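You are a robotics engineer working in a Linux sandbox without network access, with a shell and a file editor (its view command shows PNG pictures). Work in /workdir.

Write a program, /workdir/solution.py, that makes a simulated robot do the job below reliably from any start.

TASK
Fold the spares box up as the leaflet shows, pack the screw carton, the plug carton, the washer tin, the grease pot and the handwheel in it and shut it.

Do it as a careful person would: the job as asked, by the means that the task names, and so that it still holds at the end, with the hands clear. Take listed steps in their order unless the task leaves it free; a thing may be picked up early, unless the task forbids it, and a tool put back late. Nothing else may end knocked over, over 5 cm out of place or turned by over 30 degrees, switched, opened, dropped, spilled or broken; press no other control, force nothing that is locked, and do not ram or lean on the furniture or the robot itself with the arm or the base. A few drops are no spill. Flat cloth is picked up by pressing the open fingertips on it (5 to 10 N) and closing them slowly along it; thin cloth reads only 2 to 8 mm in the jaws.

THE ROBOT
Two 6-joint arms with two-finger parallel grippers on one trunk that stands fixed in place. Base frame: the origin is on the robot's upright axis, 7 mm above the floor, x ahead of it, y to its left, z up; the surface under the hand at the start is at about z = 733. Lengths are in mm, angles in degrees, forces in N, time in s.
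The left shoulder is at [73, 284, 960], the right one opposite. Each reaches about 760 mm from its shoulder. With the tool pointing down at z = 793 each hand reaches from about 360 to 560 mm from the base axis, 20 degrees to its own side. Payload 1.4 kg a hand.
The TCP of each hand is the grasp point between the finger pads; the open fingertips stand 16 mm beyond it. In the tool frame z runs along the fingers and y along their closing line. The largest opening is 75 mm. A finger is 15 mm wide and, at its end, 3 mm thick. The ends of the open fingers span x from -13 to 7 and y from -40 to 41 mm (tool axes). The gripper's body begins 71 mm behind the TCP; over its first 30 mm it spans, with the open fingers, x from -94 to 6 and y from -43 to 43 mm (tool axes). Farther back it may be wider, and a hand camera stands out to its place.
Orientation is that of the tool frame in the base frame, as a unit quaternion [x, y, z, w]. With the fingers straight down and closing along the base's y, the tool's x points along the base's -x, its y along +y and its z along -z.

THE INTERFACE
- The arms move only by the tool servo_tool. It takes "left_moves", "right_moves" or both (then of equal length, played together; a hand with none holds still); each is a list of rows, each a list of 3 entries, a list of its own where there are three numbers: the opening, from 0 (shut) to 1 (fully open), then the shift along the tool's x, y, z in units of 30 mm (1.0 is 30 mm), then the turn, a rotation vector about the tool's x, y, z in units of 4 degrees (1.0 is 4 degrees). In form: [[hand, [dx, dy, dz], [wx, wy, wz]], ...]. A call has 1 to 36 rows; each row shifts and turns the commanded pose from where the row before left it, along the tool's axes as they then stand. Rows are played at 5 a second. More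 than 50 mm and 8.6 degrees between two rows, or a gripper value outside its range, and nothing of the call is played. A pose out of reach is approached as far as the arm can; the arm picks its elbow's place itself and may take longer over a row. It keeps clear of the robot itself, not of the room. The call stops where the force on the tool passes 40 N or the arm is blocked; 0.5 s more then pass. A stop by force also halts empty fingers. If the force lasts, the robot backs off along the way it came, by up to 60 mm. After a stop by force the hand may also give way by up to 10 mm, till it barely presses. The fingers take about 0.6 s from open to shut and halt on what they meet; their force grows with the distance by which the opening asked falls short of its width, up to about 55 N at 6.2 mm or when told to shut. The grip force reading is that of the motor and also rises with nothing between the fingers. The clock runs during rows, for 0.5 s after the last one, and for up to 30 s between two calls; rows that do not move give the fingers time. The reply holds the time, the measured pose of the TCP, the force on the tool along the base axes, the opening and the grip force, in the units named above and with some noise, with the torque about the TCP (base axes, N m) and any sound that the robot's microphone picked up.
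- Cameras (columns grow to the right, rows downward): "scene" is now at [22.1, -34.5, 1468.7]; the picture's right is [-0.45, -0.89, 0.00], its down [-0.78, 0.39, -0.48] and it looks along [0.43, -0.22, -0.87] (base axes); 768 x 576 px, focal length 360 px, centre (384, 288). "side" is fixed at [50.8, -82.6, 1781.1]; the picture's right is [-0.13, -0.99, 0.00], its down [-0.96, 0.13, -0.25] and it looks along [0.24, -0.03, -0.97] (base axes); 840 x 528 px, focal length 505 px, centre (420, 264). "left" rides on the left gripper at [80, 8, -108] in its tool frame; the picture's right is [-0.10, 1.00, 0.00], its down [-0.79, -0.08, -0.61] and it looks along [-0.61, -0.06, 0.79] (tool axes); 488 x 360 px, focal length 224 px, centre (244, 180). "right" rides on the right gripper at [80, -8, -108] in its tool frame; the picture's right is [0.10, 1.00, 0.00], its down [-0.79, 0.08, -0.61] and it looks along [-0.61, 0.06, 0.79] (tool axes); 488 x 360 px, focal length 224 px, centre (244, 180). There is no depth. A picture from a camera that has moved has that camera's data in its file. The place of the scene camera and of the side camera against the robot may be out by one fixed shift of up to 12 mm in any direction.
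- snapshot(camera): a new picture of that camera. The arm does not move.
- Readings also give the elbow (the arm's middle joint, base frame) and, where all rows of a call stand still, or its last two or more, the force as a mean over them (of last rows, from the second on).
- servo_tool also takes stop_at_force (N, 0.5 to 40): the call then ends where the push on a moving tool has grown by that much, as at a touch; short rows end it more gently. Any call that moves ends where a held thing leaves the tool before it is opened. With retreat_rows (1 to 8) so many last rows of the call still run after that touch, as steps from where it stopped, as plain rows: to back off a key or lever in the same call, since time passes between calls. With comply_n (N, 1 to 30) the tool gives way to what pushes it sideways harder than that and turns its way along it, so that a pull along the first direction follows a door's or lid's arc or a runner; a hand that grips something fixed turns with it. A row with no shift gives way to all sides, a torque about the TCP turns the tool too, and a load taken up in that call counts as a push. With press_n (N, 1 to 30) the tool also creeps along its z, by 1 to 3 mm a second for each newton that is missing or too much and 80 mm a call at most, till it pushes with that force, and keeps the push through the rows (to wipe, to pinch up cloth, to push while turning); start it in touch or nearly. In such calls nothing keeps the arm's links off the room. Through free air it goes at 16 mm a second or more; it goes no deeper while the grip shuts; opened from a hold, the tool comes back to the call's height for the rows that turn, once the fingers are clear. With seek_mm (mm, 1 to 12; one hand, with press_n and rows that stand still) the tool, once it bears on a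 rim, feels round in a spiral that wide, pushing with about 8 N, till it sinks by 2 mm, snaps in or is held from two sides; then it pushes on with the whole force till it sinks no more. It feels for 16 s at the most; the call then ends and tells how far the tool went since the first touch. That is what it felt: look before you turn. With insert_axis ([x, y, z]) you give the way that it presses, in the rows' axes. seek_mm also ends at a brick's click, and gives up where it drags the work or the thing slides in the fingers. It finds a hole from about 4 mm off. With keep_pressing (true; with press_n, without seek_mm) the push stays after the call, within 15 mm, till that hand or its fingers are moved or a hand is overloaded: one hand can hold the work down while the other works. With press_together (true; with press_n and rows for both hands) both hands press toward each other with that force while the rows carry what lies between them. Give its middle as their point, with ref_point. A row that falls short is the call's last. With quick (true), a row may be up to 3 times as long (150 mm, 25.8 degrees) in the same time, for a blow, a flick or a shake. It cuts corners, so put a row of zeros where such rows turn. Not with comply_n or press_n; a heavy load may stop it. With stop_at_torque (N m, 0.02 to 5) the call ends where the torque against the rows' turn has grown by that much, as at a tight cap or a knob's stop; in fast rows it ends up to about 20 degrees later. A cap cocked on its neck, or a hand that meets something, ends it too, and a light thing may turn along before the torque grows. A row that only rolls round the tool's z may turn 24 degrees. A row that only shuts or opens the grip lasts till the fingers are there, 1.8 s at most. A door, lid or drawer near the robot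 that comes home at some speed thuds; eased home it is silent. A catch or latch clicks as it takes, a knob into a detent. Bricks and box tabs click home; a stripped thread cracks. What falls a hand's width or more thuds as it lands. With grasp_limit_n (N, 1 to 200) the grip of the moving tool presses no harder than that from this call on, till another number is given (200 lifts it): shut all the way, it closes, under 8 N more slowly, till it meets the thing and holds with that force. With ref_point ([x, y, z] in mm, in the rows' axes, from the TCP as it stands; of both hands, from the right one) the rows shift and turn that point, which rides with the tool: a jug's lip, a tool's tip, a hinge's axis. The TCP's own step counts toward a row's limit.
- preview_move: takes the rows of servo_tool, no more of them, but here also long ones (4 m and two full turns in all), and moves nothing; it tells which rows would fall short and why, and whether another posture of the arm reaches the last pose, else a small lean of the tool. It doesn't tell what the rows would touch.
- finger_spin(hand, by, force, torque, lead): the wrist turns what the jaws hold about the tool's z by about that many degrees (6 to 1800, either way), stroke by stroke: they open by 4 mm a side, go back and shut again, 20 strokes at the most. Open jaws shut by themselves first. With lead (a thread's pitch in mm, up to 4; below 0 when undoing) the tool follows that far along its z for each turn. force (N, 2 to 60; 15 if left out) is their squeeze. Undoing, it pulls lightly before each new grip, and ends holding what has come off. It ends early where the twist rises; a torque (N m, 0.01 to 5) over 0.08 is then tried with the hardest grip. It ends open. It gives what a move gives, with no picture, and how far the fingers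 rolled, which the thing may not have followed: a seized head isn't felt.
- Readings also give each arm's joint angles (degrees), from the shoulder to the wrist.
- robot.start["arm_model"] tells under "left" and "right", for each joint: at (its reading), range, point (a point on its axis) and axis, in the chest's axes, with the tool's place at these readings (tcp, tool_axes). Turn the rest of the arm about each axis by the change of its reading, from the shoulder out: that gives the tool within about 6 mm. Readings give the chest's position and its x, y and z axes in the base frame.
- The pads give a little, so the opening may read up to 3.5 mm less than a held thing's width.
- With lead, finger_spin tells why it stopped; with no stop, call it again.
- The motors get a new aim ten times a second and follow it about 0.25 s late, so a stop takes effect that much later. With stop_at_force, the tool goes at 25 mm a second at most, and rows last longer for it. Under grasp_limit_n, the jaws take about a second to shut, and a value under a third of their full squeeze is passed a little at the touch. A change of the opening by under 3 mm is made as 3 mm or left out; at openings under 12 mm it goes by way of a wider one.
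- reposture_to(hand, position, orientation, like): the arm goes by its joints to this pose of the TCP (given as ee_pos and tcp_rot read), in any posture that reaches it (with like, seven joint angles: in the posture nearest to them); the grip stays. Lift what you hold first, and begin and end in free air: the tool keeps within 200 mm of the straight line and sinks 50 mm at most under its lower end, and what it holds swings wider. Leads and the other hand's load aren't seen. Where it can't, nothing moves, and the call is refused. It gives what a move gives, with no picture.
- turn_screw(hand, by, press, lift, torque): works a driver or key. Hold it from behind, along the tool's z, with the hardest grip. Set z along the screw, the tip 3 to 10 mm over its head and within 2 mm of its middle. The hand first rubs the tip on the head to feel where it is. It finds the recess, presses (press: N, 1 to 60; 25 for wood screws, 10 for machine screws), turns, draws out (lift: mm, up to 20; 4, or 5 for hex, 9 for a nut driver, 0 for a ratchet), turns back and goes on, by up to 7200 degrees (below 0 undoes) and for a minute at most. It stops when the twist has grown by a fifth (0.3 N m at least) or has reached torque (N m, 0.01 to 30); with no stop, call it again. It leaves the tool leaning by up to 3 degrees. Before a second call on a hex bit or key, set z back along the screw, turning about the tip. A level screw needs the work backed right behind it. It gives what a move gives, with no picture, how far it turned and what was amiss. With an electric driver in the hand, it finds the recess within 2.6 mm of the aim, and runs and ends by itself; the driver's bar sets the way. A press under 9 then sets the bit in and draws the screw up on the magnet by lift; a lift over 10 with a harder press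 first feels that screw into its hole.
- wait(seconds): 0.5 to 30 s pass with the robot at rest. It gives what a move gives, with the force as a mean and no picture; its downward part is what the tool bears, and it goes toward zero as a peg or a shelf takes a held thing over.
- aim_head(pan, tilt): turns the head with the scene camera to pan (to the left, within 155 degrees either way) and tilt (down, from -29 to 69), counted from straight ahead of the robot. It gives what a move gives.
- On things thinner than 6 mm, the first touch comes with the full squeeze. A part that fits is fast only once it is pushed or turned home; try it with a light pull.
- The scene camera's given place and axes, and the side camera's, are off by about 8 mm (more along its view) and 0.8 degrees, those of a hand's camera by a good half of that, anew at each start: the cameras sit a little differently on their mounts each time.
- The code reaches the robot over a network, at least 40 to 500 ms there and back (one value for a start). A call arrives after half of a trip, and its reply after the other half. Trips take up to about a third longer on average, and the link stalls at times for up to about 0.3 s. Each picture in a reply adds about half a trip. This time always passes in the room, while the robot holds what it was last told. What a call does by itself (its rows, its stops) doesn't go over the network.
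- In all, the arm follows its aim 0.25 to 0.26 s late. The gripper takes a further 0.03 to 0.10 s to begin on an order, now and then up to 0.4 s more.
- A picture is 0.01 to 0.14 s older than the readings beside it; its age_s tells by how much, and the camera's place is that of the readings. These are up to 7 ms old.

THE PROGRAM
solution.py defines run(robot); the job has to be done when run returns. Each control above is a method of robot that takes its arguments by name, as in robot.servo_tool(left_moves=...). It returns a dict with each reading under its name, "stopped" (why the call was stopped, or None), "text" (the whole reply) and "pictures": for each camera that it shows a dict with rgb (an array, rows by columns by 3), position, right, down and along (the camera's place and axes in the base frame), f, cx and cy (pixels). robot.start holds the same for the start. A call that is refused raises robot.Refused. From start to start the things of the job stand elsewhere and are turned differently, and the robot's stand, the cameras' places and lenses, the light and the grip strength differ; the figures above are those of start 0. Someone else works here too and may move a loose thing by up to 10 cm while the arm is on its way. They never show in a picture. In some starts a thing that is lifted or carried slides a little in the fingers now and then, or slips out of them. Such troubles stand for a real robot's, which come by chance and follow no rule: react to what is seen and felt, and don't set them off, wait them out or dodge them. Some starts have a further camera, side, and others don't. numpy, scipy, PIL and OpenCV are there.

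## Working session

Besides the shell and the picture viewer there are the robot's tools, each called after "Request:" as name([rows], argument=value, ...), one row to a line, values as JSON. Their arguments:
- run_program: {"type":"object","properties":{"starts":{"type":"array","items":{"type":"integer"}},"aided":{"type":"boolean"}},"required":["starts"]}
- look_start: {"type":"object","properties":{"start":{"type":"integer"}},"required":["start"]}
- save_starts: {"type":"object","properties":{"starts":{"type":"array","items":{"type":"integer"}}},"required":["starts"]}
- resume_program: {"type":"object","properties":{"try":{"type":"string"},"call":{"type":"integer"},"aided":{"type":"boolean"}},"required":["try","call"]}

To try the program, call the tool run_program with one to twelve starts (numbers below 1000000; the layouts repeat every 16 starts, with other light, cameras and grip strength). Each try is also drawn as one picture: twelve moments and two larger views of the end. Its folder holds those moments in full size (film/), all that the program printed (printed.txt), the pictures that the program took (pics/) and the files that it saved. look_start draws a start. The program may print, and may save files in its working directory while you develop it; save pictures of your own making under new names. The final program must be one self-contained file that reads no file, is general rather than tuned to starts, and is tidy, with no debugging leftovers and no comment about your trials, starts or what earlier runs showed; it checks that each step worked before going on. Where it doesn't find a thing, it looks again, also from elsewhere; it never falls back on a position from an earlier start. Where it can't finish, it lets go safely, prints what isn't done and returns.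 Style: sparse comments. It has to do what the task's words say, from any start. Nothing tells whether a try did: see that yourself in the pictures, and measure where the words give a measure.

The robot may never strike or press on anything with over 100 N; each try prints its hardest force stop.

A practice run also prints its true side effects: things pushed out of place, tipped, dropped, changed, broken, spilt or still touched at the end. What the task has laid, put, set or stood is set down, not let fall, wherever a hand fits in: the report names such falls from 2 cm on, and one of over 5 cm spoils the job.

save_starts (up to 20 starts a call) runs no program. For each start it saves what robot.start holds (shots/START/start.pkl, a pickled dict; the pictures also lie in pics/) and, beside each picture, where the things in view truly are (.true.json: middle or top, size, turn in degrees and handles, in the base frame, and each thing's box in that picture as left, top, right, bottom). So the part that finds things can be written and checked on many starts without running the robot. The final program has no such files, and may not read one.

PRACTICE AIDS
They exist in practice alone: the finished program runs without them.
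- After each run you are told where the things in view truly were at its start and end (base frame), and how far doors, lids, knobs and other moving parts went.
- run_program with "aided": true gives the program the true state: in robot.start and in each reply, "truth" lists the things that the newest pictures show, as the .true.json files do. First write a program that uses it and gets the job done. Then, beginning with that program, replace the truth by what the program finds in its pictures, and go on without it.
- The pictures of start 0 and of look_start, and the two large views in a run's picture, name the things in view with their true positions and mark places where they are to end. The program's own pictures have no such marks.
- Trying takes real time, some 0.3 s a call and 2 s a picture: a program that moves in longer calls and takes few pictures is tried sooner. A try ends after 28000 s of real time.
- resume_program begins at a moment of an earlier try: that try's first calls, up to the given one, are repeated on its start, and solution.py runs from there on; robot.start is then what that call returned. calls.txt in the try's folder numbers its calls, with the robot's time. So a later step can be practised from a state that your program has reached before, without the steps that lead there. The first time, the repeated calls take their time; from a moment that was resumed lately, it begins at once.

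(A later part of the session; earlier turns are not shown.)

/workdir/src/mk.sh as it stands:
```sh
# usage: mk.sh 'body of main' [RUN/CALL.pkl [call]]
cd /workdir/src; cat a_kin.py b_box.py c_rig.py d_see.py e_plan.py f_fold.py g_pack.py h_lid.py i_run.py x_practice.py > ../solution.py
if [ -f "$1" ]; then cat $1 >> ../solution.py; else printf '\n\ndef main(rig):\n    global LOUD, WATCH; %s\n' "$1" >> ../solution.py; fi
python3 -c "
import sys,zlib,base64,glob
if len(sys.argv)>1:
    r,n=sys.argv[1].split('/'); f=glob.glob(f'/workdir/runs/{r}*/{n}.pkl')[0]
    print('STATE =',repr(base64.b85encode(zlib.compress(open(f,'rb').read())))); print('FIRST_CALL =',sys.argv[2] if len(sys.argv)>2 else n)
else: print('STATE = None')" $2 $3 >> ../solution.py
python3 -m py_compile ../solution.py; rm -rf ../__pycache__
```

```bash
cd /workdir/src; sed -n 78,118p c_rig.py; cat e_plan.py h_lid.py i_run.py
```

```text
        self.force = np.array(reply.get(self.name + "_mean force", reply[self.name + "_ft_force"]))

    def rebase(self, told):
        self.aim, self.told = self.q, told
        self.push, self.lead = np.zeros(3), np.zeros(6)

    def posture(self):
        return self.q - BACKLASH * self.lead / LAG

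    def pose(self, q=None, at=0 * Z):
        p, R = self.build.pose(self.posture() if q is None else q)
        return p + R @ at, R

    def reached(self, step):
        """Where a step's point truly is: under a push the hand also bends in a way that isn't read."""
        p, R = self.pose(at=step.at)
        return p - R @ (FLEX * (step.push @ R))

    def joints(self, p, R):
        return self.build.joints(p, R)

    def postures(self, steps):
        return np.reshape([self.joints(step.p - step.R @ step.at, step.R) for step in steps], (-1, 6))

    def strain(self, q, at, push):
        """How far the soft joints must be told beyond q to push with this force."""
        points, axes, p, R = frames(self.name, q + self.build.offsets)
        levers = np.cross(axes, (p + np.einsum("...ij,...j", R, at))[..., None, :] - points)
        return np.degrees(np.einsum("...ij,...j", levers, push) / STIFFNESS)

    def rows(self, steps):
        """The joint angles to be told, the opening and the push, for each fifth of a second."""
        rows = []
        for step in steps:
            p0, R0 = self.pose(self.aim, step.at)
            turn = Rot.from_matrix(R0.T @ step.R).as_rotvec(degrees=True)
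            n = 1 + int(max(np.linalg.norm(step.p - p0) * 5 / step.speed, np.linalg.norm(turn) / 5,
                            np.abs(self.postures([step]) - self.aim).max() / 5, np.linalg.norm(step.push - self.push) / 4))
            t = np.arange(1, n + 1) / n
            R = R0 @ turned(np.outer(t, turn))
            aims = self.joints(p0 + np.outer(t, step.p - p0) - R @ step.at, R)


# ---------------------------------------------------------------- setting the box where the hands can work on it

ALL_CARD = ("bench", *PANELS)


class Hinge:
    """A crease, and steps for an open hand that reaches across it. A positive roll turns it the way the card folds.

    The way is the hand's place along the crease, which way round it is and how it leans along the crease."""

    def __init__(self, box, name, way=(0, 1, 0)):
        self.origin, self.axes = box.crease(name)
        self.along, self.flip, self.pitch = way

    def out(self, angle):
        return self.axes @ rot(Y, -angle)[:, 0]

    def point(self, angle, radius):
        return self.origin + self.axes[:, 1] * self.along + self.out(angle) * radius - self.out(angle + 90) * CARD / 2

    def polar(self, p):
        x, _, z = (p - self.origin) @ self.axes
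        radius = np.hypot(x, z)
        return wrap(np.degrees(np.arctan2(z, x) + CARD / 2 / radius) - 90) + 90, radius

    def step(self, p, roll, width, finger=1, depth=0.0, **more):
        """The pad of the outer (1) or the inner (-1) finger at p, so far from its end."""
        R = self.axes @ rot(Y, -roll) @ rot(X, self.pitch) @ leaning(90 * self.flip)
        up = R.T @ self.out(roll + 90)
        across = finger * np.sign(R[:, 1] @ self.axes[:, 0]) * width / 2
        return Step(p, R, width, TIP + (-5 * np.clip(10 * up[0], -1, 1), across, 0) + depth * up, **more)


def each_way(steps, alongs, pitches=range(-30, 31, 10), **more):
    """Options for both hands, from a function that gives the key steps for a way of reaching across a crease."""
    ways = {way: steps(way) for way in product(alongs, (1, -1), pitches)}
    return [Option(hand, own, abs(way[0]) / 40 + (way[2] / 11) ** 2, way, **more) for way, own in ways.items() for hand in HANDS]


def lowest(R):
    """The point of the shut fingertips that touches a level surface first."""
    return TIP - np.clip(10 * R[2], -1, 1) * (5, 2, 0)


def pinch(box, name, way, angle=None):
    """The fingers shut on a standing panel."""
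    hinge, angle = Hinge(box, name, way), angle or box.angles[name]
    return hinge.step(hinge.point(angle, 22) + hinge.out(angle + 90) * CARD / 2, angle - 90, 0, speed=35)


def presses(box, spots, force, against=0 * Z):
    """The ways to hold the card down with shut fingers, and what they may touch."""
    options, attitudes = [], [(0, 0), *product(range(0, 360, 45), (17, 34))]
    for yaw, (toward, lean) in product(range(0, 360, 45), attitudes):
        R = leaning(yaw, toward, lean)
        for spot in spots:
            down = Step(box.at(*spot, CARD), R, 0, lowest(R), speed=30)
            steps = [down.shifted(-70 * R[:, 2]), down, down.but(push=against - force * Z), down.but(push=-force * Z)]
            options += [Option(hand, steps, lean / 8) for hand in HANDS]
    return options, ["bench"] + [name for name in PANELS if box.pose(name)[1][2, 2] > 0.98]


def clamps(box, ys, force=7):
    """The ways to hold the box by one of its standing sides."""
    def steps(name, way):
        shut = pinch(box, name, way)
        return [shut.shifted(55 * Z, width=30), shut.but(width=30, hold=3), shut, shut.but(hold=6), shut.but(push=-force * Z)]

    return [option for name, s in zip(SIDES, (1, -1)) if box.angles[name] > 70
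            for option in each_way(partial(steps, name), [s * y for y in ys], range(-30, 31, 15))], ALL_CARD


def drags(box):
    """The ways to set the open fingertips on the base."""
    options = []
    for x, y, yaw, pitch in product((-40, 20), (-40, 40), range(0, 360, 30), (-20, 0, 20)):
        down = Step(box.at(x, y, CARD), box.axes @ leaning(yaw) @ rot(Y, pitch), OPEN, TIP - 5 * np.sign(pitch) * X, speed=30)
        options += [Option(hand, [down.shifted(70 * Z), down, down, down.but(push=-9 * Z)], abs(pitch) / 5) for hand in HANDS]
    return options, ("bench", "base")


def approach(rig, hand, steps):
    if not rig.hold:
        rig.make_way(hand, steps)
    rig.travel(hand, steps[0])
    if rig.eyes.track([hand]) > 9:
        raise Failed("the box has moved")


@contextmanager
def holding(rig, hold):
    approach(rig, hold.hand, hold.steps)
    rig.move(hold.hand, [hold.steps[1], *hold.steps[3:]], 30)
    rig.hold = hold
    yield
    rig.hold = None
    rig.move(hold.hand, hold.steps[1::-1])


@contextmanager
def working(rig, ways, sweeps=()):
    """Gets one hand to hold the box and the other to where its work begins; gives that hand and its way."""
    work, hold = arrange(rig, ways, sweeps)
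    with holding(rig, hold):
        approach(rig, work.hand, work.steps)
        yield work.hand, work.way
        rig.make_way(hold.hand, hold.steps)


def between(box, goal, share):
    return box.moved(box.centre + share * (goal.centre - box.centre), box.yaw + share * (goal.yaw - box.yaw))


def haul(rig, goal):
    """The best grip for sliding the box toward a goal, and how far that gets it. Only a grip on a side can turn it."""
    box, shifted = rig.box, goal.moved(goal.centre, rig.box.yaw)
    grips = [(*clamps(box, (-50, 0, 50), 0), goal)]
    if not rig.packed and box.distance(shifted) > 12:
        grips.append((*drags(box), shifted))
    for share, (options, touching, end) in product((1, 0.75, 0.5, 0.3), grips):
        merits = dict.fromkeys(options, 0)
        for part in (0, 0.5, 1):
            merits = {option: merits[option] + option.merit for option in rig.rate(merits, touching, between(box, end, part * share))}
        if merits:
            return max(merits, key=merits.get), between(box, end, share)
    return None, box


def slide(rig, goal):
    for _ in range(5):
        box, (grip, stop) = rig.box, haul(rig, goal)
        if not grip:
            return
        turn, held = stop.axes @ box.axes.T, grip.steps[-1]
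        *off, there = (step.but(p=stop.centre + turn @ (step.p - box.centre), R=turn @ step.R) for step in (*grip.steps[:2], held))
        push = held.push + (0.5 - 0.45 * held.push[2]) * unit(there.p - held.p)
        steps = [*grip.steps, held.but(push=push), there.but(push=push, hold=1), there, *off[::-1]]
        approach(rig, grip.hand, steps)
        rig.move(grip.hand, steps[1:], 25)
        rig.box = stop
        rig.park(grip.hand)
        rig.eyes.track(shift=15, turn=8)
        log('slid', grip.hand[0], round(rig.box.distance(stop)), round(rig.box.distance(goal)))
        if rig.box.distance(goal) < 14:
            return


def clearance(box, poses, things):
    """How far the box stays from these things in each pose, given as x, y, z and yaw."""
    points = (rim(box)[0][::3] - box.centre) @ box.axes
    return block_gaps(poses[:, None, :3] + points @ rot(Z, -poses[:, 3]), 0, things).min(1)


def roomy(rig, poses, sweeps, gap):
    """The poses in which the box can go through these sets of angles."""
    for angles in sweeps:
        poses = poses[clearance(rig.box.folded(angles), poses, rig.walls + TRUNK) > gap]
    return poses


def places(rig, sweeps):
    """The poses on the bench to which the box can be slid in a straight line, and how many spares are in the way."""
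    box, here = rig.box, np.r_[rig.box.centre, rig.box.yaw]
    turns, pitch = (range(-50, 51, 10), 20) if max(map(box.angles.get, SIDES)) > 70 else ([0], 10)
    goals = np.array([(x, y, here[2], here[3] + turn) for x, y, turn in product(range(240, 600, pitch), range(-340, 220, pitch), turns)])
    goals = goals[(rig.inland(goals[:, :3]) > 80) & (rig.inland(goals[:, :3] + 110 * rot(Z, goals[:, 3])[..., 1]) > 25)]
    goals = roomy(rig, goals, [{}, *sweeps], 12)
    least, shares = min(clearance(box, here[None], rig.walls + TRUNK)[0] - 1, 10), np.linspace(0.1, 1, 10)
    for share in shares:
        goals = goals[clearance(box, here + share * (goals - here), rig.walls + TRUNK) > least]
    blocked = np.zeros(len(goals))
    for spare in rig.spares.values():
        blocked += leeway(box, here + shares[:, None, None] * (goals - here), spare.foot).min(0) < spare.radius + 8
    return goals, blocked


def leeway(box, poses, points):
    """How far points of the bench are from the box in these poses."""
    local = np.einsum("...i,...ij", points - poses[..., :3], rot(Z, poses[..., 3]))
    return block_gaps(local, 0, box.moved(0 * Z, 0).blocks())


def best_place(rig, goals, blocked, worth):
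    """Tries the goals, each time the one that may be the best for all that is known."""
    points, bounds, found = goals * (1, 1, 0, 2.5), np.zeros(len(goals)), [(-np.inf, 0)]
    fares = np.linalg.norm(points - np.r_[rig.box.centre[:2], 0, 2.5 * rig.box.yaw], axis=1) / 30 + 24 * blocked ** 0.7
    while len(found) <= min(len(goals), np.interp(max(found)[0], (-90, -45, -25), (150, 40, 10))):
        k = np.argmax(bounds - fares)
        found.append((worth(rig.box.moved(goals[k, :3], goals[k, 3])) - fares[k], k))
        bounds = np.minimum(bounds, found[-1][0] + fares[k] + 1.5 * np.linalg.norm(points - points[k], axis=1))
        bounds[k] = -np.inf
    value, k = max(found)
    return (rig.box.moved(goals[k, :3], goals[k, 3]), value) if len(goals) and value + fares[k] > -100 else (None, -np.inf)


def best_ways(rig, box, works, holds=None):
    """The best options for working and for holding, were the box to lie like this one, and their merit."""
    def rated(options, touching=ALL_CARD, angles=()):
        return rig.rate(options, touching, box.folded(dict(angles)))

    works = rated(*works)
    if not works:
        return None, None, -150
    work, hold, value = rig.pair(works, rated(*holds)) if holds else (works[0], None, 2 * works[0].merit)
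    return work, hold, max(value, works[0].merit - 100)


def arrange(rig, ways, sweeps=()):
    """Slides the box, if need be, to where one of the ways can be carried out with room to spare, and returns the best."""
    enough = -45
    for _ in range(4):
        box, options = rig.box, ways(rig.box)
        free = len(roomy(rig, np.array([[*box.centre, box.yaw]]), sweeps, 2))
        work, hold, value = best_ways(rig, box, *options) if free else (None, None, -np.inf)
        if value < enough:
            rig.eyes.count_spares()
            goal, promise = best_place(rig, *places(rig, sweeps), lambda there: best_ways(rig, there, *options)[2])
            log_place(value, goal, promise)
        if work and (value >= enough or value > promise - 5):
            log_plan(rig, work, hold, value)
            return work, hold
        if not goal:
            break
        clear_way(rig, goal)
        slide(rig, goal)
        enough = min(enough, promise - 15)
    raise Failed("the hands cannot get at the box")


# ---------------------------------------------------------------- the lid

# For the lid's two creases: the angle to bend each to, the angles to leave them at, and where to hold the box down.
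HOISTS = {
    "lid": (42, {"lid": 12}, [(x, 118) for x in (-60, -25, 0, 25, 60)]),
    "back wall": (58, {"back wall": 22, "lid": 20}, [(0, -10), (0, 10), (-60, 10), (60, 10), (-25, 74), (33, 74)]),
}


def swung(box, angle):
    """The box with its lid so far from flat."""
    wall = min(box.angles["back wall"] + 0.58 * (angle - swing(box)), 88)
    return box.folded({"back wall": wall, "lid": angle - wall})


def swing(box):
    return box.angles["back wall"] + box.angles["lid"]


def hoist(rig, name):
    """Pulls the lid up by its flap till a crease has given, and lowers it to where it rests."""
    peak, rest, spots = HOISTS[name]
    start = {"back wall": 0, name: rig.box.angles[name]}
    sweeps = [{**start, name: angle} for angle in np.linspace(start[name], peak, 7)]

    def held(way, angles, flap=32):
        box = rig.box.folded(angles)
        pull = np.interp(box.angles["back wall"], (25, 55), (0, 5)) * box.pose("lid")[1][:, 1]
        return pinch(box, "lid flap", way, max(84 - swing(box), flap)).but(push=pull, speed=50)

    def steps(way, stride=1):
        first, *up = (held(way, angles) for angles in sweeps[::stride])
        last = held(way, rest, 68)
        a, b = pinch(rig.box.folded(start), "lid flap", way).but(R=first.R, width=44), last.but(width=40, hold=3)
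        return [a.shifted(55 * Z), a, first.but(hold=6), *up, up[-1].but(hold=3), last, b, b.shifted(-55 * b.R[:, 2], hold=0)]

    def ways(box):
        return [each_way(partial(steps, stride=3), (-40, 0, 40))], (*presses(box.folded(start), spots, 19), sweeps[-1])

    with working(rig, ways, sweeps) as (hand, way):
        for step in steps(way):
            rig.move(hand, [step], 25)
            log_step(rig, hand, step, step.p - rig.arms[hand].reached(step))
        rig.box = rig.box.folded({**start, **rest, "lid flap": 65})


def on_lid(box, way, angle, radius, roll, **more):
    """The rear fingertip on the lid, while the front one hangs before the flap."""
    lid = swung(box, angle)
    return Hinge(box, "back wall", way).step(Hinge(lid, "lid", way).point(lid.angles["lid"], radius), roll, OPEN, **more)


def raising_steps(box, way, count):
    angles = np.linspace(min(swing(box), 140), np.clip(swing(box), 108, 140), count)
    steps = [on_lid(box, way, angle, np.interp(angle, (60, 100), (173, 151)), 0).shifted(-Z * np.interp(angle, (20, 60, 100), (38, 30, 0)))
             for angle in angles]
    behind = steps[0].shifted(20 * box.axes[:, 1])
    slanted = on_lid(box, (*way[:2], way[2] * np.interp(swing(box), (60, 90), (1, 1.8))), 90, 149, 0)
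    return [behind.shifted(90 * Z, R=slanted.R), behind, *steps]


def lowering_steps(box, way):
    upright = box.folded({"back wall": 82, "lid": 42})
    return [on_lid(upright, way, angle, 149, roll, speed=30) for angle, roll in ((124, -3), (136, -5), (148, -8), (160, -10))]


def tucking_steps(box, way):
    """The front finger takes the flap past the inner wall and rolls up out of the way; the rear one presses the lid home."""
    shut = box.folded({"back wall": 88, "lid": 67})
    return [on_lid(shut, way, angle, radius, roll, push=box.axes @ (0, back, -down), speed=20) for angle, radius, roll, back, down in (
        (156, 122, -9, 0, 1), (155, 108, -8, 4, 1), (155, 96, -7, 7, 3), (163, 96, 1, 7, 2), (170, 96, 8, 6, 2),
        (170, 114, 8, -1, 1), (173, 118, 0, -1, 2), (181, 122, -10, 0, 5))]


def backings(box):
    """The ways for shut fingers to push the back wall upright, so that the wings clear the ears, and to keep the box from sliding."""
    options, back = [], box.axes[:, 1]
    for x, yaw, pitch, roll in product((-50, 0, 50), range(0, 360, 30), (0, -17, -34), (-25, 0, 25)):
        R = rot(X, pitch) @ rot(Y, roll) @ leaning(yaw)
        overhang = (np.vstack([FINGER_TAPER, FINGER_TAPER * (1, -1, 1)]) @ -R[1]).max()
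        touch = Step(box.at(x, 101 + 20 * max(overhang, 0), 32), box.axes @ R, 0, speed=25)
        beside = touch.shifted(38 * back, speed=45)
        steps = [beside.shifted(70 * Z), beside, touch.but(push=-back), touch.but(push=-6 * back), touch.but(push=-back)]
        options += [Option(hand, steps, abs(x) / 20 + abs(roll) / 10 + 8 * max(overhang, 0)) for hand in HANDS]
    return options, ("back wall", "lid"), {"back wall": 88, "lid": 20}


def shut_lid(rig, name):
    def ways(box):
        def key_steps(way):
            return raising_steps(box, way, 3) + lowering_steps(box, way)[1::2] + tucking_steps(box, way)[1::2]

        return (each_way(key_steps, (-30, 0, 30), alone=4, inland=85), ALL_CARD, {"back wall": 0, "lid": 0}), backings(box)

    work, hold = arrange(rig, ways, [swung(rig.box, angle).angles for angle in np.arange(swing(rig.box), 90, 10)])
    hand, arm = work.hand, rig.arms[work.hand]
    approach(rig, hand, work.steps)
    for step in raising_steps(rig.box, work.way, 7):
        rig.move(hand, [step])
        log_step(rig, hand, step, step.p - arm.reached(step))
    rig.box = swung(rig.box, max(swing(rig.box), 108))
    rig.travel(hold.hand, hold.steps[0])
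    rig.move(hold.hand, hold.steps[1:2])
    for step in lowering_steps(rig.box, work.way):
        rig.play({hand: arm.rows([step]), hold.hand: rig.arms[hold.hand].rows(hold.steps[2:3])})
        log('lag', (arm.reached(step) - step.p).round())
        log_step(rig, hand, step, hold.steps[2].p - rig.arms[hold.hand].reached(hold.steps[2]))
        if arm.reached(step)[2] > step.p[2] + 14:
            raise Failed("the lid does not come down")
    rig.move(hold.hand, hold.steps[3:])
    rig.hold, steps = hold, tucking_steps(rig.box, work.way)
    rig.guide(hand, steps, 3, (3, 0, 7))
    rig.hold = None
    rig.move(hold.hand, hold.steps[1::-1])
    rig.move(hand, [steps[-1].but(push=-14 * Z, hold=3), steps[-1].but(push=0 * Z), steps[-1].shifted(140 * Z, push=0 * Z, speed=60)])
    rig.box = rig.box.folded({"back wall": 88, "lid": 94, "lid flap": 85})


# ---------------------------------------------------------------- the job

JOB = [
    ("find the things", lambda rig: rig.eyes.survey()),
    ("fold the sides up", fold_sides),
    *((f"turn the {ear} in", fold, turn_in, 72, ear) for ear in EARS),
    ("raise the front wall", fold, raise_front, 11, "wall top", "inner wall"),
    ("lock the front wall", fold, lock_front, 165, "wall top", "inner wall"),
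    ("pack the spares", pack_all),
    ("fold the lid flap", fold, turn_up, 58, "lid flap"),
    *((f"fold the {wing}", fold, turn_up, 85, wing) for wing in WINGS),
    ("crease the lid", fold, hoist, 5, "lid"),
    ("raise the back wall", fold, hoist, 24, "back wall", "lid"),
    ("shut the lid", fold, shut_lid, 177, "back wall", "lid"),
]


def run(robot):
    rig = Rig(robot)
    for done, (_, step, *details) in enumerate(JOB):
        try:
            step(rig, *details)
        except (Failed, robot.Refused) as failure:
            rig.let_go()
            print(f"Stopped, as {failure}. Still to do:", "; ".join(what for what, *_ in JOB[done:]))
            return
    print("The box is folded, packed and shut.")
```

```bash
cd /workdir/src; cat f_fold.py x_practice.py
```

```text
# ---------------------------------------------------------------- folding

FINGER_END = np.array([(x, y, 0) for x in (6, -7) for y in (2.7, 0)])
FINGER_TAPER = np.array([(x, y, -1) for x in (0.01, -0.66) for y in (0.19, 0)])
FRONT_SPOTS = list(product((-55, -25, 0, 25, 55), (0, 50)))
ON_CORNER = (-30, -20, -9, 9, 20, 30)
LOCKED = {"front wall": 90, "wall top": 80, "inner wall": 100}

# The panels that are turned up from the bench: their span, the force that this takes, the angle to rest at,
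# and where to work on them and to hold the card down.
UPTURNS = {
    "right side": (49, 6.5, 90, (-50, 0, 50), list(product((-60, 0), (-50, 0, 50)))),
    "left side": (49, 6.5, 90, (-50, 0, 50), list(product((60, 0), (-50, 0, 50)))),
    "right lid wing": (41.5, 7.1, 94, (47, 15, -20), list(product((-50, 0), (208, 243, 275)))),
    "left lid wing": (41.5, 7.1, 94, (-47, -15, 20), list(product((50, 0), (208, 243, 275)))),
    "lid flap": (42, 7.9, 68, (-55, -25, 0, 25, 55), list(product((-55, -25, 0, 25, 55), (245, 280)))),
}


def sprung(angle):
    """Where a crease comes to rest that has been bent this far."""
    return max(0.63 * (angle - 14), 0)


def bend(rig, hand, hinge, steps, most, inward=0.0, back=False):
    """Takes a finger round a crease, pushing harder while it lags, and perhaps back. Returns how far the card was bent."""
    arm, more, peak, done = rig.arms[hand], np.zeros(3), 0.0, []
    for step in steps:
        axes = hinge.axes @ rot(Y, -hinge.polar(step.p)[0])
        for _ in range(5):
            done.append(step.but(push=step.push + axes @ (more - X * inward * max(more[2], 0))))
            rig.move(hand, done[-1:])
            off = (step.p - arm.reached(done[-1])) @ axes
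            if abs(off[0]) > 19 or off[2] < -20:
                log('slip', round(peak), off)
                raise Failed("the finger slipped off the card")
            peak = max(peak, hinge.polar(arm.reached(done[-1]))[0])
            log_step(rig, hand, done[-1], off @ rig.box.axes.T)
            off[0] -= np.clip(off[0], 0, 10 * inward)
            more = np.clip(more + (0.07, 0.1 * bool(inward), 0.25) * off, (-1.5, -3, -most), (2.5, 3, most))
            if off[2] < (2 if step is steps[-1] else 5):
                break
    log(f'peak{peak:.0f},{more[2]:.0f}N')
    steps = [step for step in done[::-1] if back and hinge.polar(step.p)[0] > sprung(peak)]
    rig.move(hand, [step.but(push=share * step.push, speed=60, hold=0) for step, share in zip(steps, np.linspace(0.6, 0, len(steps)))])
    return peak


def lift_steps(hinge, span, force, end, roll=-8):
    """The outer finger slides along the bench, its lowest corner first, and takes a panel's edge up by friction.

    A first small lift leaves the edge just high enough for that corner to get under it."""
    def edge(angle, lean=0.0, lift=0.0, speed=5 + span / 5, **more):
        step = hinge.step(hinge.point(angle, span), roll, 55, push=lift * Z - lean * hinge.out(0), speed=speed, **more)
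        return step.but(R=rot(Z, -np.sign(hinge.pitch) * np.interp(angle, (25, 50), (11, 0))) @ step.R)

    beside, full = edge(0, speed=30).shifted(9 * hinge.out(0)), 1.5 * force + 3
    touch = [beside, beside.but(push=-5 * Z, hold=1), edge(0, full, -3, 30, hold=2)]
    steps = [beside.shifted(60 * Z), *touch, edge(7, full, 3, hold=1), edge(3, full / 2), *touch]
    for angle in np.arange(6, end + 1, 6):
        steps.append(edge(angle, full * np.interp(angle, (24, 38), (1, 0.45)), force * np.interp(angle, (0, 14, 24, 38), (0, 0.55, 0.35, 0.1))))
    return steps


def sweep_steps(hinge, span, force, start, end):
    """The outer finger comes down beside a raised panel and takes it on round its crease."""
    depth = min(span * np.sin(np.radians(start)), 15.0)
    edge = hinge.step(hinge.point(start, span), -8, 55, depth=depth, speed=30)
    beside = edge.shifted(9 * hinge.out(0))
    steps = [beside.shifted((depth + 25) * Z), beside, edge, edge.but(push=-force / 2 * np.cos(np.radians(start)) * hinge.out(0))]
    for angle in np.linspace(start, end, 2 + int((end - start) / 13))[1:]:
        roll, width = np.interp(angle, (start, start + 60), (-8, 4)), np.interp(angle, (40, 90), (55, 32))
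        push = hinge.out(angle + 90) - max(np.cos(np.radians(angle)), 0.2) * hinge.out(angle)
        push *= force * (angle + 16 - max(start, sprung(angle))) / 95
        if angle < 90 + roll:
            steps.append(hinge.step(hinge.point(angle, span), roll, width, depth=depth, push=push, speed=35))
        else:
            steps.append(hinge.step(hinge.point(angle, span - depth), roll, width, push=push * span / (span - depth), speed=35))
    return steps


def upturn_ways(name, box):
    span, force, goal, alongs, spots = UPTURNS[name]

    def key_steps(way):
        hinge = Hinge(box, name, way)
        *sweep, last = sweep_steps(hinge, span, force, 25, 14 + goal / 0.63)[:2:-3][::-1]
        lift = lift_steps(hinge, span, force, 24)
        return [*lift[:4], lift[-1], *sweep, last.but(push=2 * last.push)]

    return [each_way(key_steps, alongs, ON_CORNER)], presses(box, spots, 19, 1.2 * force * Hinge(box, name).out(0))


def turn_up(rig, name):
    """Lifts a panel off the bench, and bends it so far over that it springs back to its angle."""
    span, force, goal = UPTURNS[name][:3]
    beyond = 14 + goal / 0.63
    with working(rig, partial(upturn_ways, name), [{name: 60}, {name: 90}]) as (hand, way):
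        for _ in range(5):
            hinge, start = Hinge(rig.box, name, way), rig.box.angles[name]
            steps, first = (sweep_steps(hinge, span, force, start, beyond), 4) if start >= 12 else (lift_steps(hinge, span, force, 48), 10)
            rig.move(hand, steps[:first])
            rest = max(start, sprung(bend(rig, hand, hinge, steps[first:], force * (2.2 if start >= 12 else 0.6), back=True)))
            beside = hinge.step(hinge.point(rest, span) + 12 * hinge.out(0), -8, 55)
            rig.move(hand, [beside, beside.shifted(40 * Z)])
            rig.box = rig.box.folded({name: rest})
            if rest > 12:
                rig.eyes.gauge(shapes(name))
            short = goal - rig.box.angles[name]
            if short < 2.5 or start >= 12 and beyond > 174:
                break
            beyond = min(beyond + short * (start >= 12), 176)


def ear_steps(box, name, way, count=15, end=160):
    """The inner finger takes an ear round while the outer one stays behind the side, which it sets upright in the end."""
    side, (roll, flip, pitch) = PANELS[name][0], way
    hinge, wall, start = Hinge(box.folded({side: 88}), name), Hinge(box, side, (0, flip, pitch)), box.angles[name]
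    inward, steps = -wall.out(0), []
    for angle in np.linspace(start, end, count):
        R, onward = wall.step(hinge.origin, np.interp(angle, (40, 120), (roll, 0)), 0).R, hinge.out(angle + 90)
        mirror, depth = np.array([1, np.sign(R[:, 1] @ inward), 1]), np.interp(angle, (-30, 0, 40, 110), (24, 36, 35, 20))
        corners = (FINGER_END + np.multiply.outer((0, depth / -R[2, 2]), FINGER_TAPER)).reshape(-1, 3) * mirror @ R.T * (1, 1, 0)
        ahead = corners @ onward
        jut = np.average(corners, 0, np.exp(ahead / 3))
        jut += onward * (ahead.max() - jut @ onward)
        p = hinge.point(angle, np.interp(angle, (20, 160), (49, 36))) + (22 - depth) * Z
        width = max((p - jut - hinge.origin) @ inward + np.interp(angle, (100, end), (12, 2)), 13)
        steps.append(Step(p, R, width, TIP + mirror * Y * width / 2 + jut @ R, onward * np.interp(angle, (start, 100, end), (0, 1, 0)), 40))
    beside = steps[0].shifted(-hinge.out(start + 90) * (10 + 0.8 * max(87 - box.angles[side], 0)))
    upright = wall.step(hinge.origin - 20 * hinge.out(0) + 5 * Z, 0, 72, push=3 * inward, speed=30, hold=2)
    clear = upright.shifted(-8 * inward, push=0 * Z, hold=0)
    return [beside.shifted(55 * Z), beside, *steps, upright, clear, clear.shifted(45 * Z)]


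def turn_in(rig, name):
    def ways(box):
        options = each_way(lambda way: ear_steps(box, name, way, 4), (-15, -5))
        for option in options:
            overhang = (FINGER_TAPER @ option.steps[2].R.T @ Hinge(box, name).out(180)).max()
            option.cost += 5 + option.way[0] / 3 + 20 * max(overhang, 0)
        return (options, (name, PANELS[name][0])), presses(box, list(product((-55, 55), (-165, -55, 55, 116))), 16)

    with working(rig, ways) as (hand, way):
        steps = ear_steps(rig.box, name, way)
        rig.move(hand, steps[:3], 20)
        peak = bend(rig, hand, Hinge(rig.box.folded({PANELS[name][0]: 88}), name), steps[3:-3], 4, 0.7)
        rig.move(hand, steps[-3:])
        rig.box = rig.box.folded({name: sprung(peak), PANELS[name][0]: 90})


def set_upright(rig, name, angle=90):
    """Friction in a well bent crease keeps a panel at the angle to which the fingers turn it."""
    def steps(way):
        a, b = pinch(rig.box, name, way), pinch(rig.box, name, way, angle)
        return [a.shifted(60 * Z, width=32), a.but(width=32), a.but(hold=5), b.but(push=-2 * Z, hold=2), b.but(width=32, hold=3),
                b.shifted(-60 * b.R[:, 2], width=32)]

    work, _ = arrange(rig, lambda box: [(each_way(steps, (-50, 0, 50)), [name])])
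    approach(rig, work.hand, work.steps)
    rig.move(work.hand, steps(work.way), 15)
    rig.box = rig.box.folded({name: 90})


def raise_front(rig, name):
    """Bends the front wall up by its far edge, and its upper half over the ears."""
    def strokes(way):
        hinge, top = Hinge(rig.box, "front wall", way), Hinge(rig.box.folded({"front wall": 93}), name, way)
        start = rig.box.angles["front wall"]
        steps = lift_steps(hinge, 100.5, 2.6, 60, -20) if start < 7 else sweep_steps(hinge, 100.5, 2.8, start, max(start, 60))
        steps += [hinge.step(hinge.point(angle, radius), -20, 55, push=4 * hinge.out(angle + 90), speed=35)
                  for angle, radius in ((68, 92), (76, 84), (84, 82), (92, 82), (99, 82))]
        return hinge, steps, top, [hinge.step(top.point(angle, 32), -15, 55, push=7 * top.out(angle + 90), speed=35) for angle in (20, 35, 50, 65)]

    def key_steps(way):
        _, steps, _, over = strokes(way)
        return steps[:4] + steps[-6::5] + over[-1:]

    with working(rig, lambda box: ([each_way(key_steps, (-20, 0, 20), ON_CORNER)], presses(box, FRONT_SPOTS, 19))) as (hand, way):
        hinge, steps, top, over = strokes(way)
        first = 9 if rig.box.angles["front wall"] < 7 else 4
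        rig.move(hand, steps[:first])
        bend(rig, hand, hinge, steps[first:], 4)
        bend(rig, hand, top, over, 6)
        rig.move(hand, [steps[k].but(push=0 * Z) for k in (-1, -5)] + [steps[-6].shifted(25 * hinge.out(0), push=0 * Z)])
        rig.box = rig.box.folded({"front wall": 52, name: 29})


def roll_step(box, way, wall, top):
    """The inner finger on the inner wall; towards the end the outer one backs the front wall."""
    first = min(top * 0.9, 96)
    hinge, inner = Hinge(box, "front wall", way), Hinge(box.folded({"front wall": wall, "wall top": first}), "inner wall", way)
    if wall + top < 100:
        p = inner.point(top - first, 44.6) - 19 * Z + 6.3 * hinge.out(0)
    else:
        p = inner.point(top - first, np.interp(top, (90, 120, 160), (27, 31, 37))) + np.interp(wall + top, (170, 190), (2.7, 0)) * hinge.out(0)
    width = min(55, (hinge.origin - p) @ hinge.out(0) + np.interp(top, (115, 135, 160), (16, 5, 8))) if top > 95 else 55
    push = np.interp(wall + top, (120, 180, 230, 250), (0, 5, 5, 3)) * -Z - 2 * hinge.out(0)
    return hinge.step(p, np.interp(top, (40, 90, 120, 160), (0, -8, -8, 14)), width, -1, push=push, speed=35)


def lock_front(rig, name):
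    """Rolls the inner wall down over the ears and pinches it till its tabs click home."""
    def steps(way):
        wall, top = rig.box.angles["front wall"], rig.box.angles["wall top"] + rig.box.angles[name]
        path = [*np.linspace((wall, top), (90, top + 15), 4), *((90, angle) for angle in np.arange(160, top + 20, -13)[::-1])]
        rolling = [roll_step(rig.box, way, *angles) for angles in path]
        beside = rolling[0].shifted(-12 * rig.box.axes[:, 1], push=0 * Z)
        return [beside.shifted(40 * Z), beside, *rolling]

    def ways(box):
        options = each_way(lambda way: steps(way)[:2] + [roll_step(box, way, 90, top) for top in (90, 160)], (-20, 0, 20), range(-20, 21, 10))
        return (options, ALL_CARD, LOCKED), presses(box, FRONT_SPOTS, 19, -5 * box.axes[:, 1])

    arrange(rig, ways)
    for side in SIDES:
        set_upright(rig, side)
    with working(rig, ways) as (hand, way):
        hinge, rolling, rig.heard = Hinge(rig.box, "front wall", way), steps(way), ""
        rig.move(hand, rolling[:2], 15)
        if abs(rig.guide(hand, rolling[2:], 6)[2]) > 14:
            raise Failed("the inner wall does not go down")
        for roll, height in ((18, 12), (24, 9), (14, 9), (20, 14)):
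            shut = hinge.step(hinge.point(90, height) - 7 * hinge.out(0), roll, 0, push=-5 * Z, hold=6)
            free = shut.shifted(10 * Z, width=40, push=0 * Z, hold=4)
            for grip in (55, 25, 10, 4):
                rig.move(hand, [shut], grip)
                log(rig.arms[hand].opening)
            rig.move(hand, [free])
            if "click" in rig.heard:
                break
        rig.move(hand, [free.shifted(70 * Z, width=50, hold=0)])
        rig.box = rig.box.folded({**LOCKED, **dict.fromkeys(EARS[:2], 90)})


def shapes(name):
    """The sets of angles that a panel, and those that fold with it, may have."""
    if name in LOCKED:
        return [LOCKED] + [dict(zip(LOCKED, (wall, 0.9 * top, 0.1 * top))) for wall, top in product(range(0, 71, 5), range(0, 130, 9))]
    if name in SIDES:
        ears = borne_by([name]) - {name}
        return [{**dict.fromkeys(ears, ear), name: angle} for angle in range(0, 104, 3) for ear in range(0, -50 if angle > 78 else -1, -8)]
    if name == "back wall":
        pairs = sorted(product(range(88, 0, -5), range(94, -2, -5)), key=sum, reverse=True)
        return [{"back wall": wall, "lid": lid, "lid flap": flap} for wall, lid in pairs if abs(lid - wall) < 35
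                for flap in ((85,) if wall + lid > 165 else (70, 58, 45, 30))]
    return [{name: angle} for angle in range(-56 * ("ear" in name), 112, 2)]


def fold(rig, action, least, *names):
    """Works on creases until they are seen to rest at this angle or more, taken together."""
    def angle():
        return sum(map(rig.box.angles.get, names))

    trouble = "it springs back"
    for _ in range(7):
        before = angle()
        log_start(rig, names[0])
        try:
            action(rig, names[0])
        except Failed as failure:
            log('FAILED', failure)
            trouble = failure
            rig.mishaps.append({hand: arm.aim for hand, arm in rig.arms.items()})
            rig.let_go()
        rig.eyes.inspect(shapes(names[0]))
        log_end(rig, *names)
        if angle() >= min(least, before + 10):
            rig.mishaps.clear()
        if angle() >= least:
            return
    raise Failed(f"the {names[-1]} could not be folded: {trouble}")


def fold_sides(rig):
    for name in sorted(SIDES, key=lambda name: -best_ways(rig, rig.box, *upturn_ways(name, rig.box))[2]):
        fold(rig, turn_up, 84, name)

np.set_printoptions(precision=1, suppress=True, linewidth=200)
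import pickle, os, time, traceback
WATCH, DATA, T0 = (), [], time.time()


class Spy:
    """Passes calls on, keeps the truth and the numbers of the calls."""
    def __init__(s, robot): s.robot, s.start, s.Refused, s.n, s.T, s.fresh, s.last = robot, robot.start, robot.Refused, 0, {}, {}, None
    def __getattr__(s, name):
        def call(**k):
            s.n += 1; s.last = r = getattr(s.robot, name)(**k)
            if name == 'snapshot':
                for t in r.get('truth', []): k = t['name'].replace('spares box ', ''); s.T[k] = t; s.fresh[k] = s.n
                if 'leaflet' in s.T:
                    c = np.array(s.T['leaflet']['centre']); d = np.linalg.norm(c - s.__dict__.setdefault('leaf', c))
                    if d > 2: log(f'[{s.n} LEAFLET {d:.0f}]'); s.leaf = c
            if r.get('stopped'): log(f'[{s.n} STOP {r["stopped"][:70]}]')
            for line in r['text'].split('\n'):
                if 'heard' in line.lower(): log(f'[{s.n}{line[6:60]}]')
            return r
        return call


LOG = open('log.txt', 'w') if os.path.basename(os.getcwd()) not in ('src', 'dev') else open('/tmp/log.txt', 'w')
LOUD = False


def log(*a):
    print(*a, end=' ', file=LOG, flush=True)
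    if LOUD: print(*a, end=' ')


def short(k): return ''.join(w[0] for w in k.split())


def save(rig, tag):
    eyes = rig.eyes
    S = dict(arms=rig.arms, box=rig.box, bench=rig.bench, walls=rig.walls, packed=rig.packed), {k: (s.foot, s.yaw) for k, s in rig.spares.items()}, dict(tracker=eyes.tracker, casts=eyes.casts, mounts=eyes.mounts)
    def flat(o):
        if isinstance(o, dict): return {k: flat(v) for k, v in o.items()}
        if isinstance(o, (Arm, Box, Tracker, Build)): return {'__c': type(o).__name__, **flat(vars(o))}
        return o
    pickle.dump([flat(x) for x in S], open(f'{rig.robot.n}.pkl', 'wb')); log(f'<{tag}@{rig.robot.n}>')


def log_start(rig, name): log(f'\n{time.time() - T0:.0f}s'); save(rig, short(name))


def log_end(rig, *names):
    T, b = rig.robot.T, rig.box; t = T.get('spares box')
    if t: log('=>', (b.centre - t['centre'])[:2].round(), round(b.yaw - t['yaw']), ' '.join(f"{short(k)}{T[k]['now']:.0f}/{a:.0f}" for k, a in b.angles.items() if k in T and (k in names or abs(T[k]['now'] - a) > 3.5 and rig.robot.fresh[k] > rig.robot.n - 12)))


def log_gauge(eyes, names, views, scanned):
    rig = eyes.rig; T = rig.robot.T
    log('g', ','.join(f"{T[k]['now'] if k in T else np.nan:.0f}/{scanned.angles[k]:.0f}/{rig.box.angles[k]:.0f}" for k in names))
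    pickle.dump((names, {k: t['now'] for k, t in T.items() if 'now' in t}, (rig.box.centre, rig.box.yaw, rig.box.angles), [(v.camera, v.picture, v.cast, vars(eyes.tracker.lens(v)), v.arms) for v in views]), open(f'g{rig.robot.n}.pkl', 'wb'))


def log_spot(eyes, name, view):
    rig = eyes.rig; T = rig.robot.T
    if name in T and 'spares box' in T and rig.robot.fresh[name] > rig.robot.n - 2:
        d = rig.spares[name].foot - eyes.tracker.lens(view).place; e = rig.spares[name].foot - T[name]['centre'] - (rig.box.centre - T['spares box']['centre'])
        with open('spots.txt', 'a') as f: print(rig.robot.n, short(name), view.camera, *(e @ rot(Z, bearing(d)))[:2].round(), round(np.linalg.norm(d)), round(np.degrees(np.arcsin(-unit(d)[2]))), *T[name]['centre'][:2], file=f)


def log_grasp(rig, arm, down):
    if WATCH: log('grasp', round(np.degrees(np.arccos(-down.R[2, 2]))), down.p, ((arm.reached(down) - down.p) @ rot(Z, bearing(down.R[:, 2]))).round(), arm.opening); rig.robot.snapshot(camera=arm.name)


def log_place(value, goal, promise): log(f'place {value:.0f}->{promise:.0f}', goal and f'{goal.centre[0]:.0f},{goal.centre[1]:.0f},{goal.yaw:.0f}')


def log_plan(rig, work, hold, value):
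    log(f'plan{value:.0f}', work.hand[0], work.way if isinstance(work.way, tuple) and len(work.way) == 3 else '', '%.0f,%.0f' % tuple(((hold.steps[1].p - rig.box.centre) @ rig.box.axes)[:2]) if hold else '')


def peek(rig, *names, cams=('left', 'right', 'scene')):
    n = rig.robot.n
    for c in cams:
        rig.robot.snapshot(camera=c)
        if names and all(rig.robot.fresh.get(k, 0) > n for k in names): break
    return [rig.robot.T[k]['now'] if rig.robot.fresh.get(k, 0) > n else None for k in names]


def log_step(rig, hand, step, off):
    if WATCH: log('\n', peek(rig, *WATCH, cams=(hand, 'scene', OTHER[hand])), 'off', (off @ rig.box.axes).round(), 'P', (step.push @ rig.box.axes).round(), rig.robot.T['spares box']['centre'][:2])


def begin(robot, state=None):
    if 't' not in robot.start: robot.start = robot.wait(seconds=0.5)
    rig = Rig(Spy(robot)); eyes = rig.eyes
    if state:
        def un(o):
            if not isinstance(o, dict): return o
            d = {k: un(v) for k, v in o.items()}
            if '__c' not in d: return d
            c = globals()[d.pop('__c')]
            if c is Box: return Box(d['centre'], d['yaw'], d['angles'])
            x = c.__new__(c); vars(x).update(d); return x
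        import base64, zlib
        a, s, e = map(un, pickle.loads(zlib.decompress(base64.b85decode(state)))); vars(rig).update(a); vars(eyes).update(e)
        rig.robot.n = FIRST_CALL
        for k, sp in spares().items():
            if k in s: sp.foot, sp.yaw = s[k]; rig.spares[k] = sp
        if not s and not rig.packed:
            for (k, sp), sl in zip(spares().items(), CARTON_SLOTS + ROUND_SLOTS): sp.foot, sp.yaw = rig.box.at(*sl, CARD), rig.box.yaw; rig.spares[k] = sp
            stow(rig)
        if robot.start['t'] > 1:
            for h, a in rig.arms.items():
                q = a.q; a.read(robot.start)
                if np.abs(a.q - q).max() > 1:
                    print('RESYNC', h, a.q - q); a.rebase(a.q); p, R = frames(h, a.q)[2:]
                    a.read(rig.robot.reposture_to(hand=h, position=list(p), orientation=list(Rot.from_matrix(R).as_quat())))
    return rig


def job(rig, a=0, b=None):
    # 0 sides, 1-4 ears, 5 raise, 6 lock, 7 pack, 8 flap, 9-10 wings, 11 hoist, 12 crease, 13 shut
    for k, (_, f, *args) in list(enumerate(JOB[1:]))[a:b]:
        log(f'#{k}'); f(rig, *args)
    log('\nEND'); save(rig, 'end')


def run(robot):
    rig = begin(robot, STATE)
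    try:
        if not STATE: rig.eyes.survey()
        main(rig)
    except Exception as e:
        save(rig, 'err'); text = 'ERR', repr(e), [f'{f.name}:{f.lineno}' for f in traceback.extract_tb(e.__traceback__)][2:]
        log(*text); print(*text)
```

```bash
cd /workdir/src; mkdir -p old/r121; cp *.py old/r121/; sed -i 's/touch.but(push=-6 \* back)/touch.but(push=-4 * back)/' h_lid.py; cat g_pack.py; sh mk.sh 'job(rig)'
```

```text
# ---------------------------------------------------------------- packing

CARTON_SLOTS = [(-41, -28), (41, -28)]
ROUND_SLOTS = [(-55, 38), (0, 58), (55, 38)]


def grasps(rig, name, pitches, skews, rolls=(0,), shifts=(0,)):
    """The ways to set the open fingers round a spare, each with the yaw and the width that it then has in them."""
    spare, options = rig.spares[name], []
    ways = product(range(0, 360, 15), (0,), (0,)) if spare.round else product(range(0, 360, 90), skews, shifts)
    for (side, skew, shift), pitch, roll in product(ways, pitches, rolls):
        length, width = np.roll(spare.size[:2], side // 90)
        width, height = spare.hub or (width, 0)
        R, steep = rot(Z, spare.yaw + side + skew) @ rot(X, roll) @ DOWN @ rot(Y, -pitch), max(pitch - 31, 0)
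        fits = min(width + abs(skew) * 0.6, np.hypot(length, width)) < 68 and width * abs(R[2, 1]) < 9
        if fits and abs(shift) <= max(length / 2 - 10 - abs(skew) * width / 100, 0):
            p = spare.foot + shift * heading(spare.yaw + side) + max(height + abs(R[2, 1]) * width / 2, 3 * (pitch - 52)) * Z
            down = Step(p, R, min(1.35 * width + 11 + abs(skew) / 2, OPEN), lowest(R), speed=45)
            over = down.but(p=p + 60 * Z - R[:, 2] * (16 + steep * np.array([6, 6, 1])), R=R @ rot(Y, steep))
            cost = (pitch / 18) ** 2 + (roll / 5) ** 2 + (abs(skew) + abs(shift)) / 2 + width / 3
            options += [Option(hand, [over, down], cost, (spare.yaw + skew, width)) for hand in HANDS]
    return rig.rate(options, ("bench", "walls", "base", name))


def transfers(rig, name, goals):
    """The ways to lift a spare to one of these places, the best first."""
    spare, options = rig.spares[name], []
    for grasp, goal, turn in product(grasps(rig, name, (-12, 0, 12, 22, 31), (-12, 0, 12))[:60], goals, range(0, 360, 30)):
        (over, down), (yaw, width) = grasp.steps, grasp.way
        there = down.shifted(goal - spare.foot, R=rot(Z, rig.box.yaw + turn - yaw) @ down.R, width=width + 14)
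        askew = 0 if spare.round else 10 * abs(heading(turn)[1])
        options.append(Option(grasp.hand, [over, there.shifted(72 * Z), there], askew - grasp.merit, down))
    return [option for option in rig.rate(options, ("bench", "base", name)) if option.merit > -65]


def stretch(p):
    return np.hypot(p[..., 0] - 60, np.abs(p[..., 1]) - 300)


def draws(rig, name):
    """The ways to slide a spare nearer to the robot and away from what is round it, the best first."""
    spare = rig.spares[name]
    things = rig.walls + rig.box.blocks(["base"]) + [other.block() for other in rig.spares.values() if other is not spare]
    goals = np.array([spare.foot + far * heading(way) for far in (40, 80, 120) for way in range(0, 360, 15)])
    gaps = block_gaps(np.linspace(spare.foot, goals, 9) + 10 * Z, spare.size[0] / 2, things)
    clear = (gaps.min(0) >= np.minimum(gaps[0], 12)) & (rig.inland(goals) > 70)
    costs = np.maximum(stretch(goals), 450) / 4 - block_gaps(goals, 90, rig.walls) / 4 - np.minimum(gaps[-1], 40) / 2
    options, pinches = [], grasps(rig, name, (0, 20, 32, 41, 47, 52, 56), range(-48, 49, 12), (-22, -11, 0, 11, 22), (-16, -8, 0, 8, 16))
    for grasp, k in product(pinches[:30], np.flatnonzero(clear)):
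        over, down = grasp.steps
        there = down.but(p=down.p + goals[k] - spare.foot)
        options.append(Option(grasp.hand, [over, there.but(p=there.p + 60 * Z), there], costs[k] - grasp.merit, down))
    return rig.rate(options, ("bench", "walls", "base", name))


def shift(rig, name, plan, lifted):
    """Returns whether the spare stayed in the fingers all the way."""
    arm, spare, (over, above, there), down = rig.arms[plan.hand], rig.spares[name], plan.steps, plan.way
    rig.move(arm.name, [down])
    down = down.but(push=np.clip(0.15 * (down.p - arm.reached(down)), -2, 2) - 2 * Z)
    rig.move(arm.name, [down, down.but(width=0, hold=7)], 30 if spare.hub else 14)
    log_grasp(rig, arm, down)
    try:
        for step in [over, above.but(speed=110)] * lifted + [there.but(push=-1.5 * Z * lifted, hold=1)]:
            if arm.opening > 10:
                rig.move(arm.name, [step.but(width=0)])
    except Failed:
        rig.move(arm.name, [step.but(width=0) for step in [above, over, down] * lifted])
        raise
    held, (p, R) = arm.opening > 10, arm.pose(arm.aim, down.at)
    rig.move(arm.name, [there.but(p=p, R=R, hold=4), there.but(p=p + max(above.p[2] - p[2], 0) * Z, R=R)])
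    spare.foot = spare.foot + held * (there.p - down.p)
    return held


def deliver(rig, name, goals):
    """Gets a spare to one of these places, sliding it nearer first if it can't be lifted from where it is."""
    eyes, spare, seen_by = rig.eyes, rig.spares[name], None
    for _ in range(24):
        lifts, before = transfers(rig, name, goals), spare.foot
        plan = max(lifts or draws(rig, name), key=lambda option: option.merit + 12 * (option.hand == seen_by), default=None)
        if not plan:
            break
        rig.make_way(plan.hand, plan.steps)
        rig.travel(plan.hand, plan.steps[0])
        if not seen_by:
            if eyes.spot(name, eyes.glance(plan.hand), 260) and np.linalg.norm(spare.foot - before) < 25:
                seen_by = plan.hand
            else:
                log('unseen')
                eyes.search(name)
            log(f'look{plan.hand[0]}', round(np.linalg.norm(spare.foot - before)))
            continue
        eyes.confirm()
        seen_by, held = None, shift(rig, name, plan, bool(lifts))
        if not (held and eyes.spot(name, eyes.glance(plan.hand), 60)):
            log('unseen')
            eyes.search(name)
        log('held' if held else 'LOST', 'lift' if lifts else 'draw', np.linalg.norm(goals - spare.foot, axis=1).min().round())
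        if held and np.linalg.norm(goals - spare.foot, axis=1).min() < 11:
            return
    raise Failed(f"the {name} could not be moved")


def clear_way(rig, goal):
    """Sets the spares aside that would be in the way of the box."""
    poses = np.linspace([*rig.box.centre, rig.box.yaw], [*goal.centre, goal.yaw], 11)[1:]
    spots = np.array([(x, y, goal.centre[2]) for x, y in product(range(250, 650, 15), range(-520, 150, 15))])
    spots = spots[(rig.inland(spots) > 50) & (stretch(spots) < 570)]
    for name, spare in rig.spares.items():
        if leeway(rig.box, poses, spare.foot).min() < spare.radius + 8:
            others = [other.block() for other in rig.spares.values() if other is not spare]
            gaps = [leeway(rig.box, poses[:, None], spots).min(0) - spare.radius, block_gaps(spots, spare.radius, others), block_gaps(spots, 70, rig.walls)]
            log('aside', name)
            deliver(rig, name, spots[np.argsort(np.abs(stretch(spots) - 400) / 20 - np.min(gaps, 0))[:30:3]])


def stow(rig):
    """From now on the spares go where the box goes."""
    box = rig.box
    rig.packed = [((middle - box.centre) @ box.axes, box.axes.T @ axes, half) for middle, axes, half in map(Spare.block, rig.spares.values())]
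    rig.spares.clear()


def pack_all(rig):
    def ways(box):
        turns = [box.axes @ leaning(yaw) @ rot(Y, -pitch) for yaw, pitch in product((0, 180), (0, 15))]
        return [([Option(hand, [Step(box.at(*slot, 15), R, 50) for slot in CARTON_SLOTS + ROUND_SLOTS], 10) for R in turns], ALL_CARD)]

    def free(slot):
        return all(np.linalg.norm(spare.foot - slot) > 30 for spare in rig.spares.values())

    hand, tried = HANDS[int(sum(spare.foot[1] for spare in rig.spares.values()) < 0)], []
    log_start(rig, 'pack')
    arrange(rig, ways)
    for _ in range(12):
        outside = [name for name, spare in rig.spares.items() if not rig.box.holds(spare.foot)]
        if not outside:
            return stow(rig)
        name = min(outside, key=lambda name: (tried.count(name), stretch(rig.spares[name].foot)))
        slots = [rig.box.at(*slot, CARD) for slot in (ROUND_SLOTS if rig.spares[name].round else CARTON_SLOTS)]
        tried.append(name)
        log('|', name)
        try:
            deliver(rig, name, list(filter(free, slots)) or slots)
        except Failed as failure:
            log('FAILED', failure)
            rig.let_go()
            rig.eyes.track()
            rig.eyes.search(name)
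    raise Failed("not packed: " + ", ".join(outside))
```

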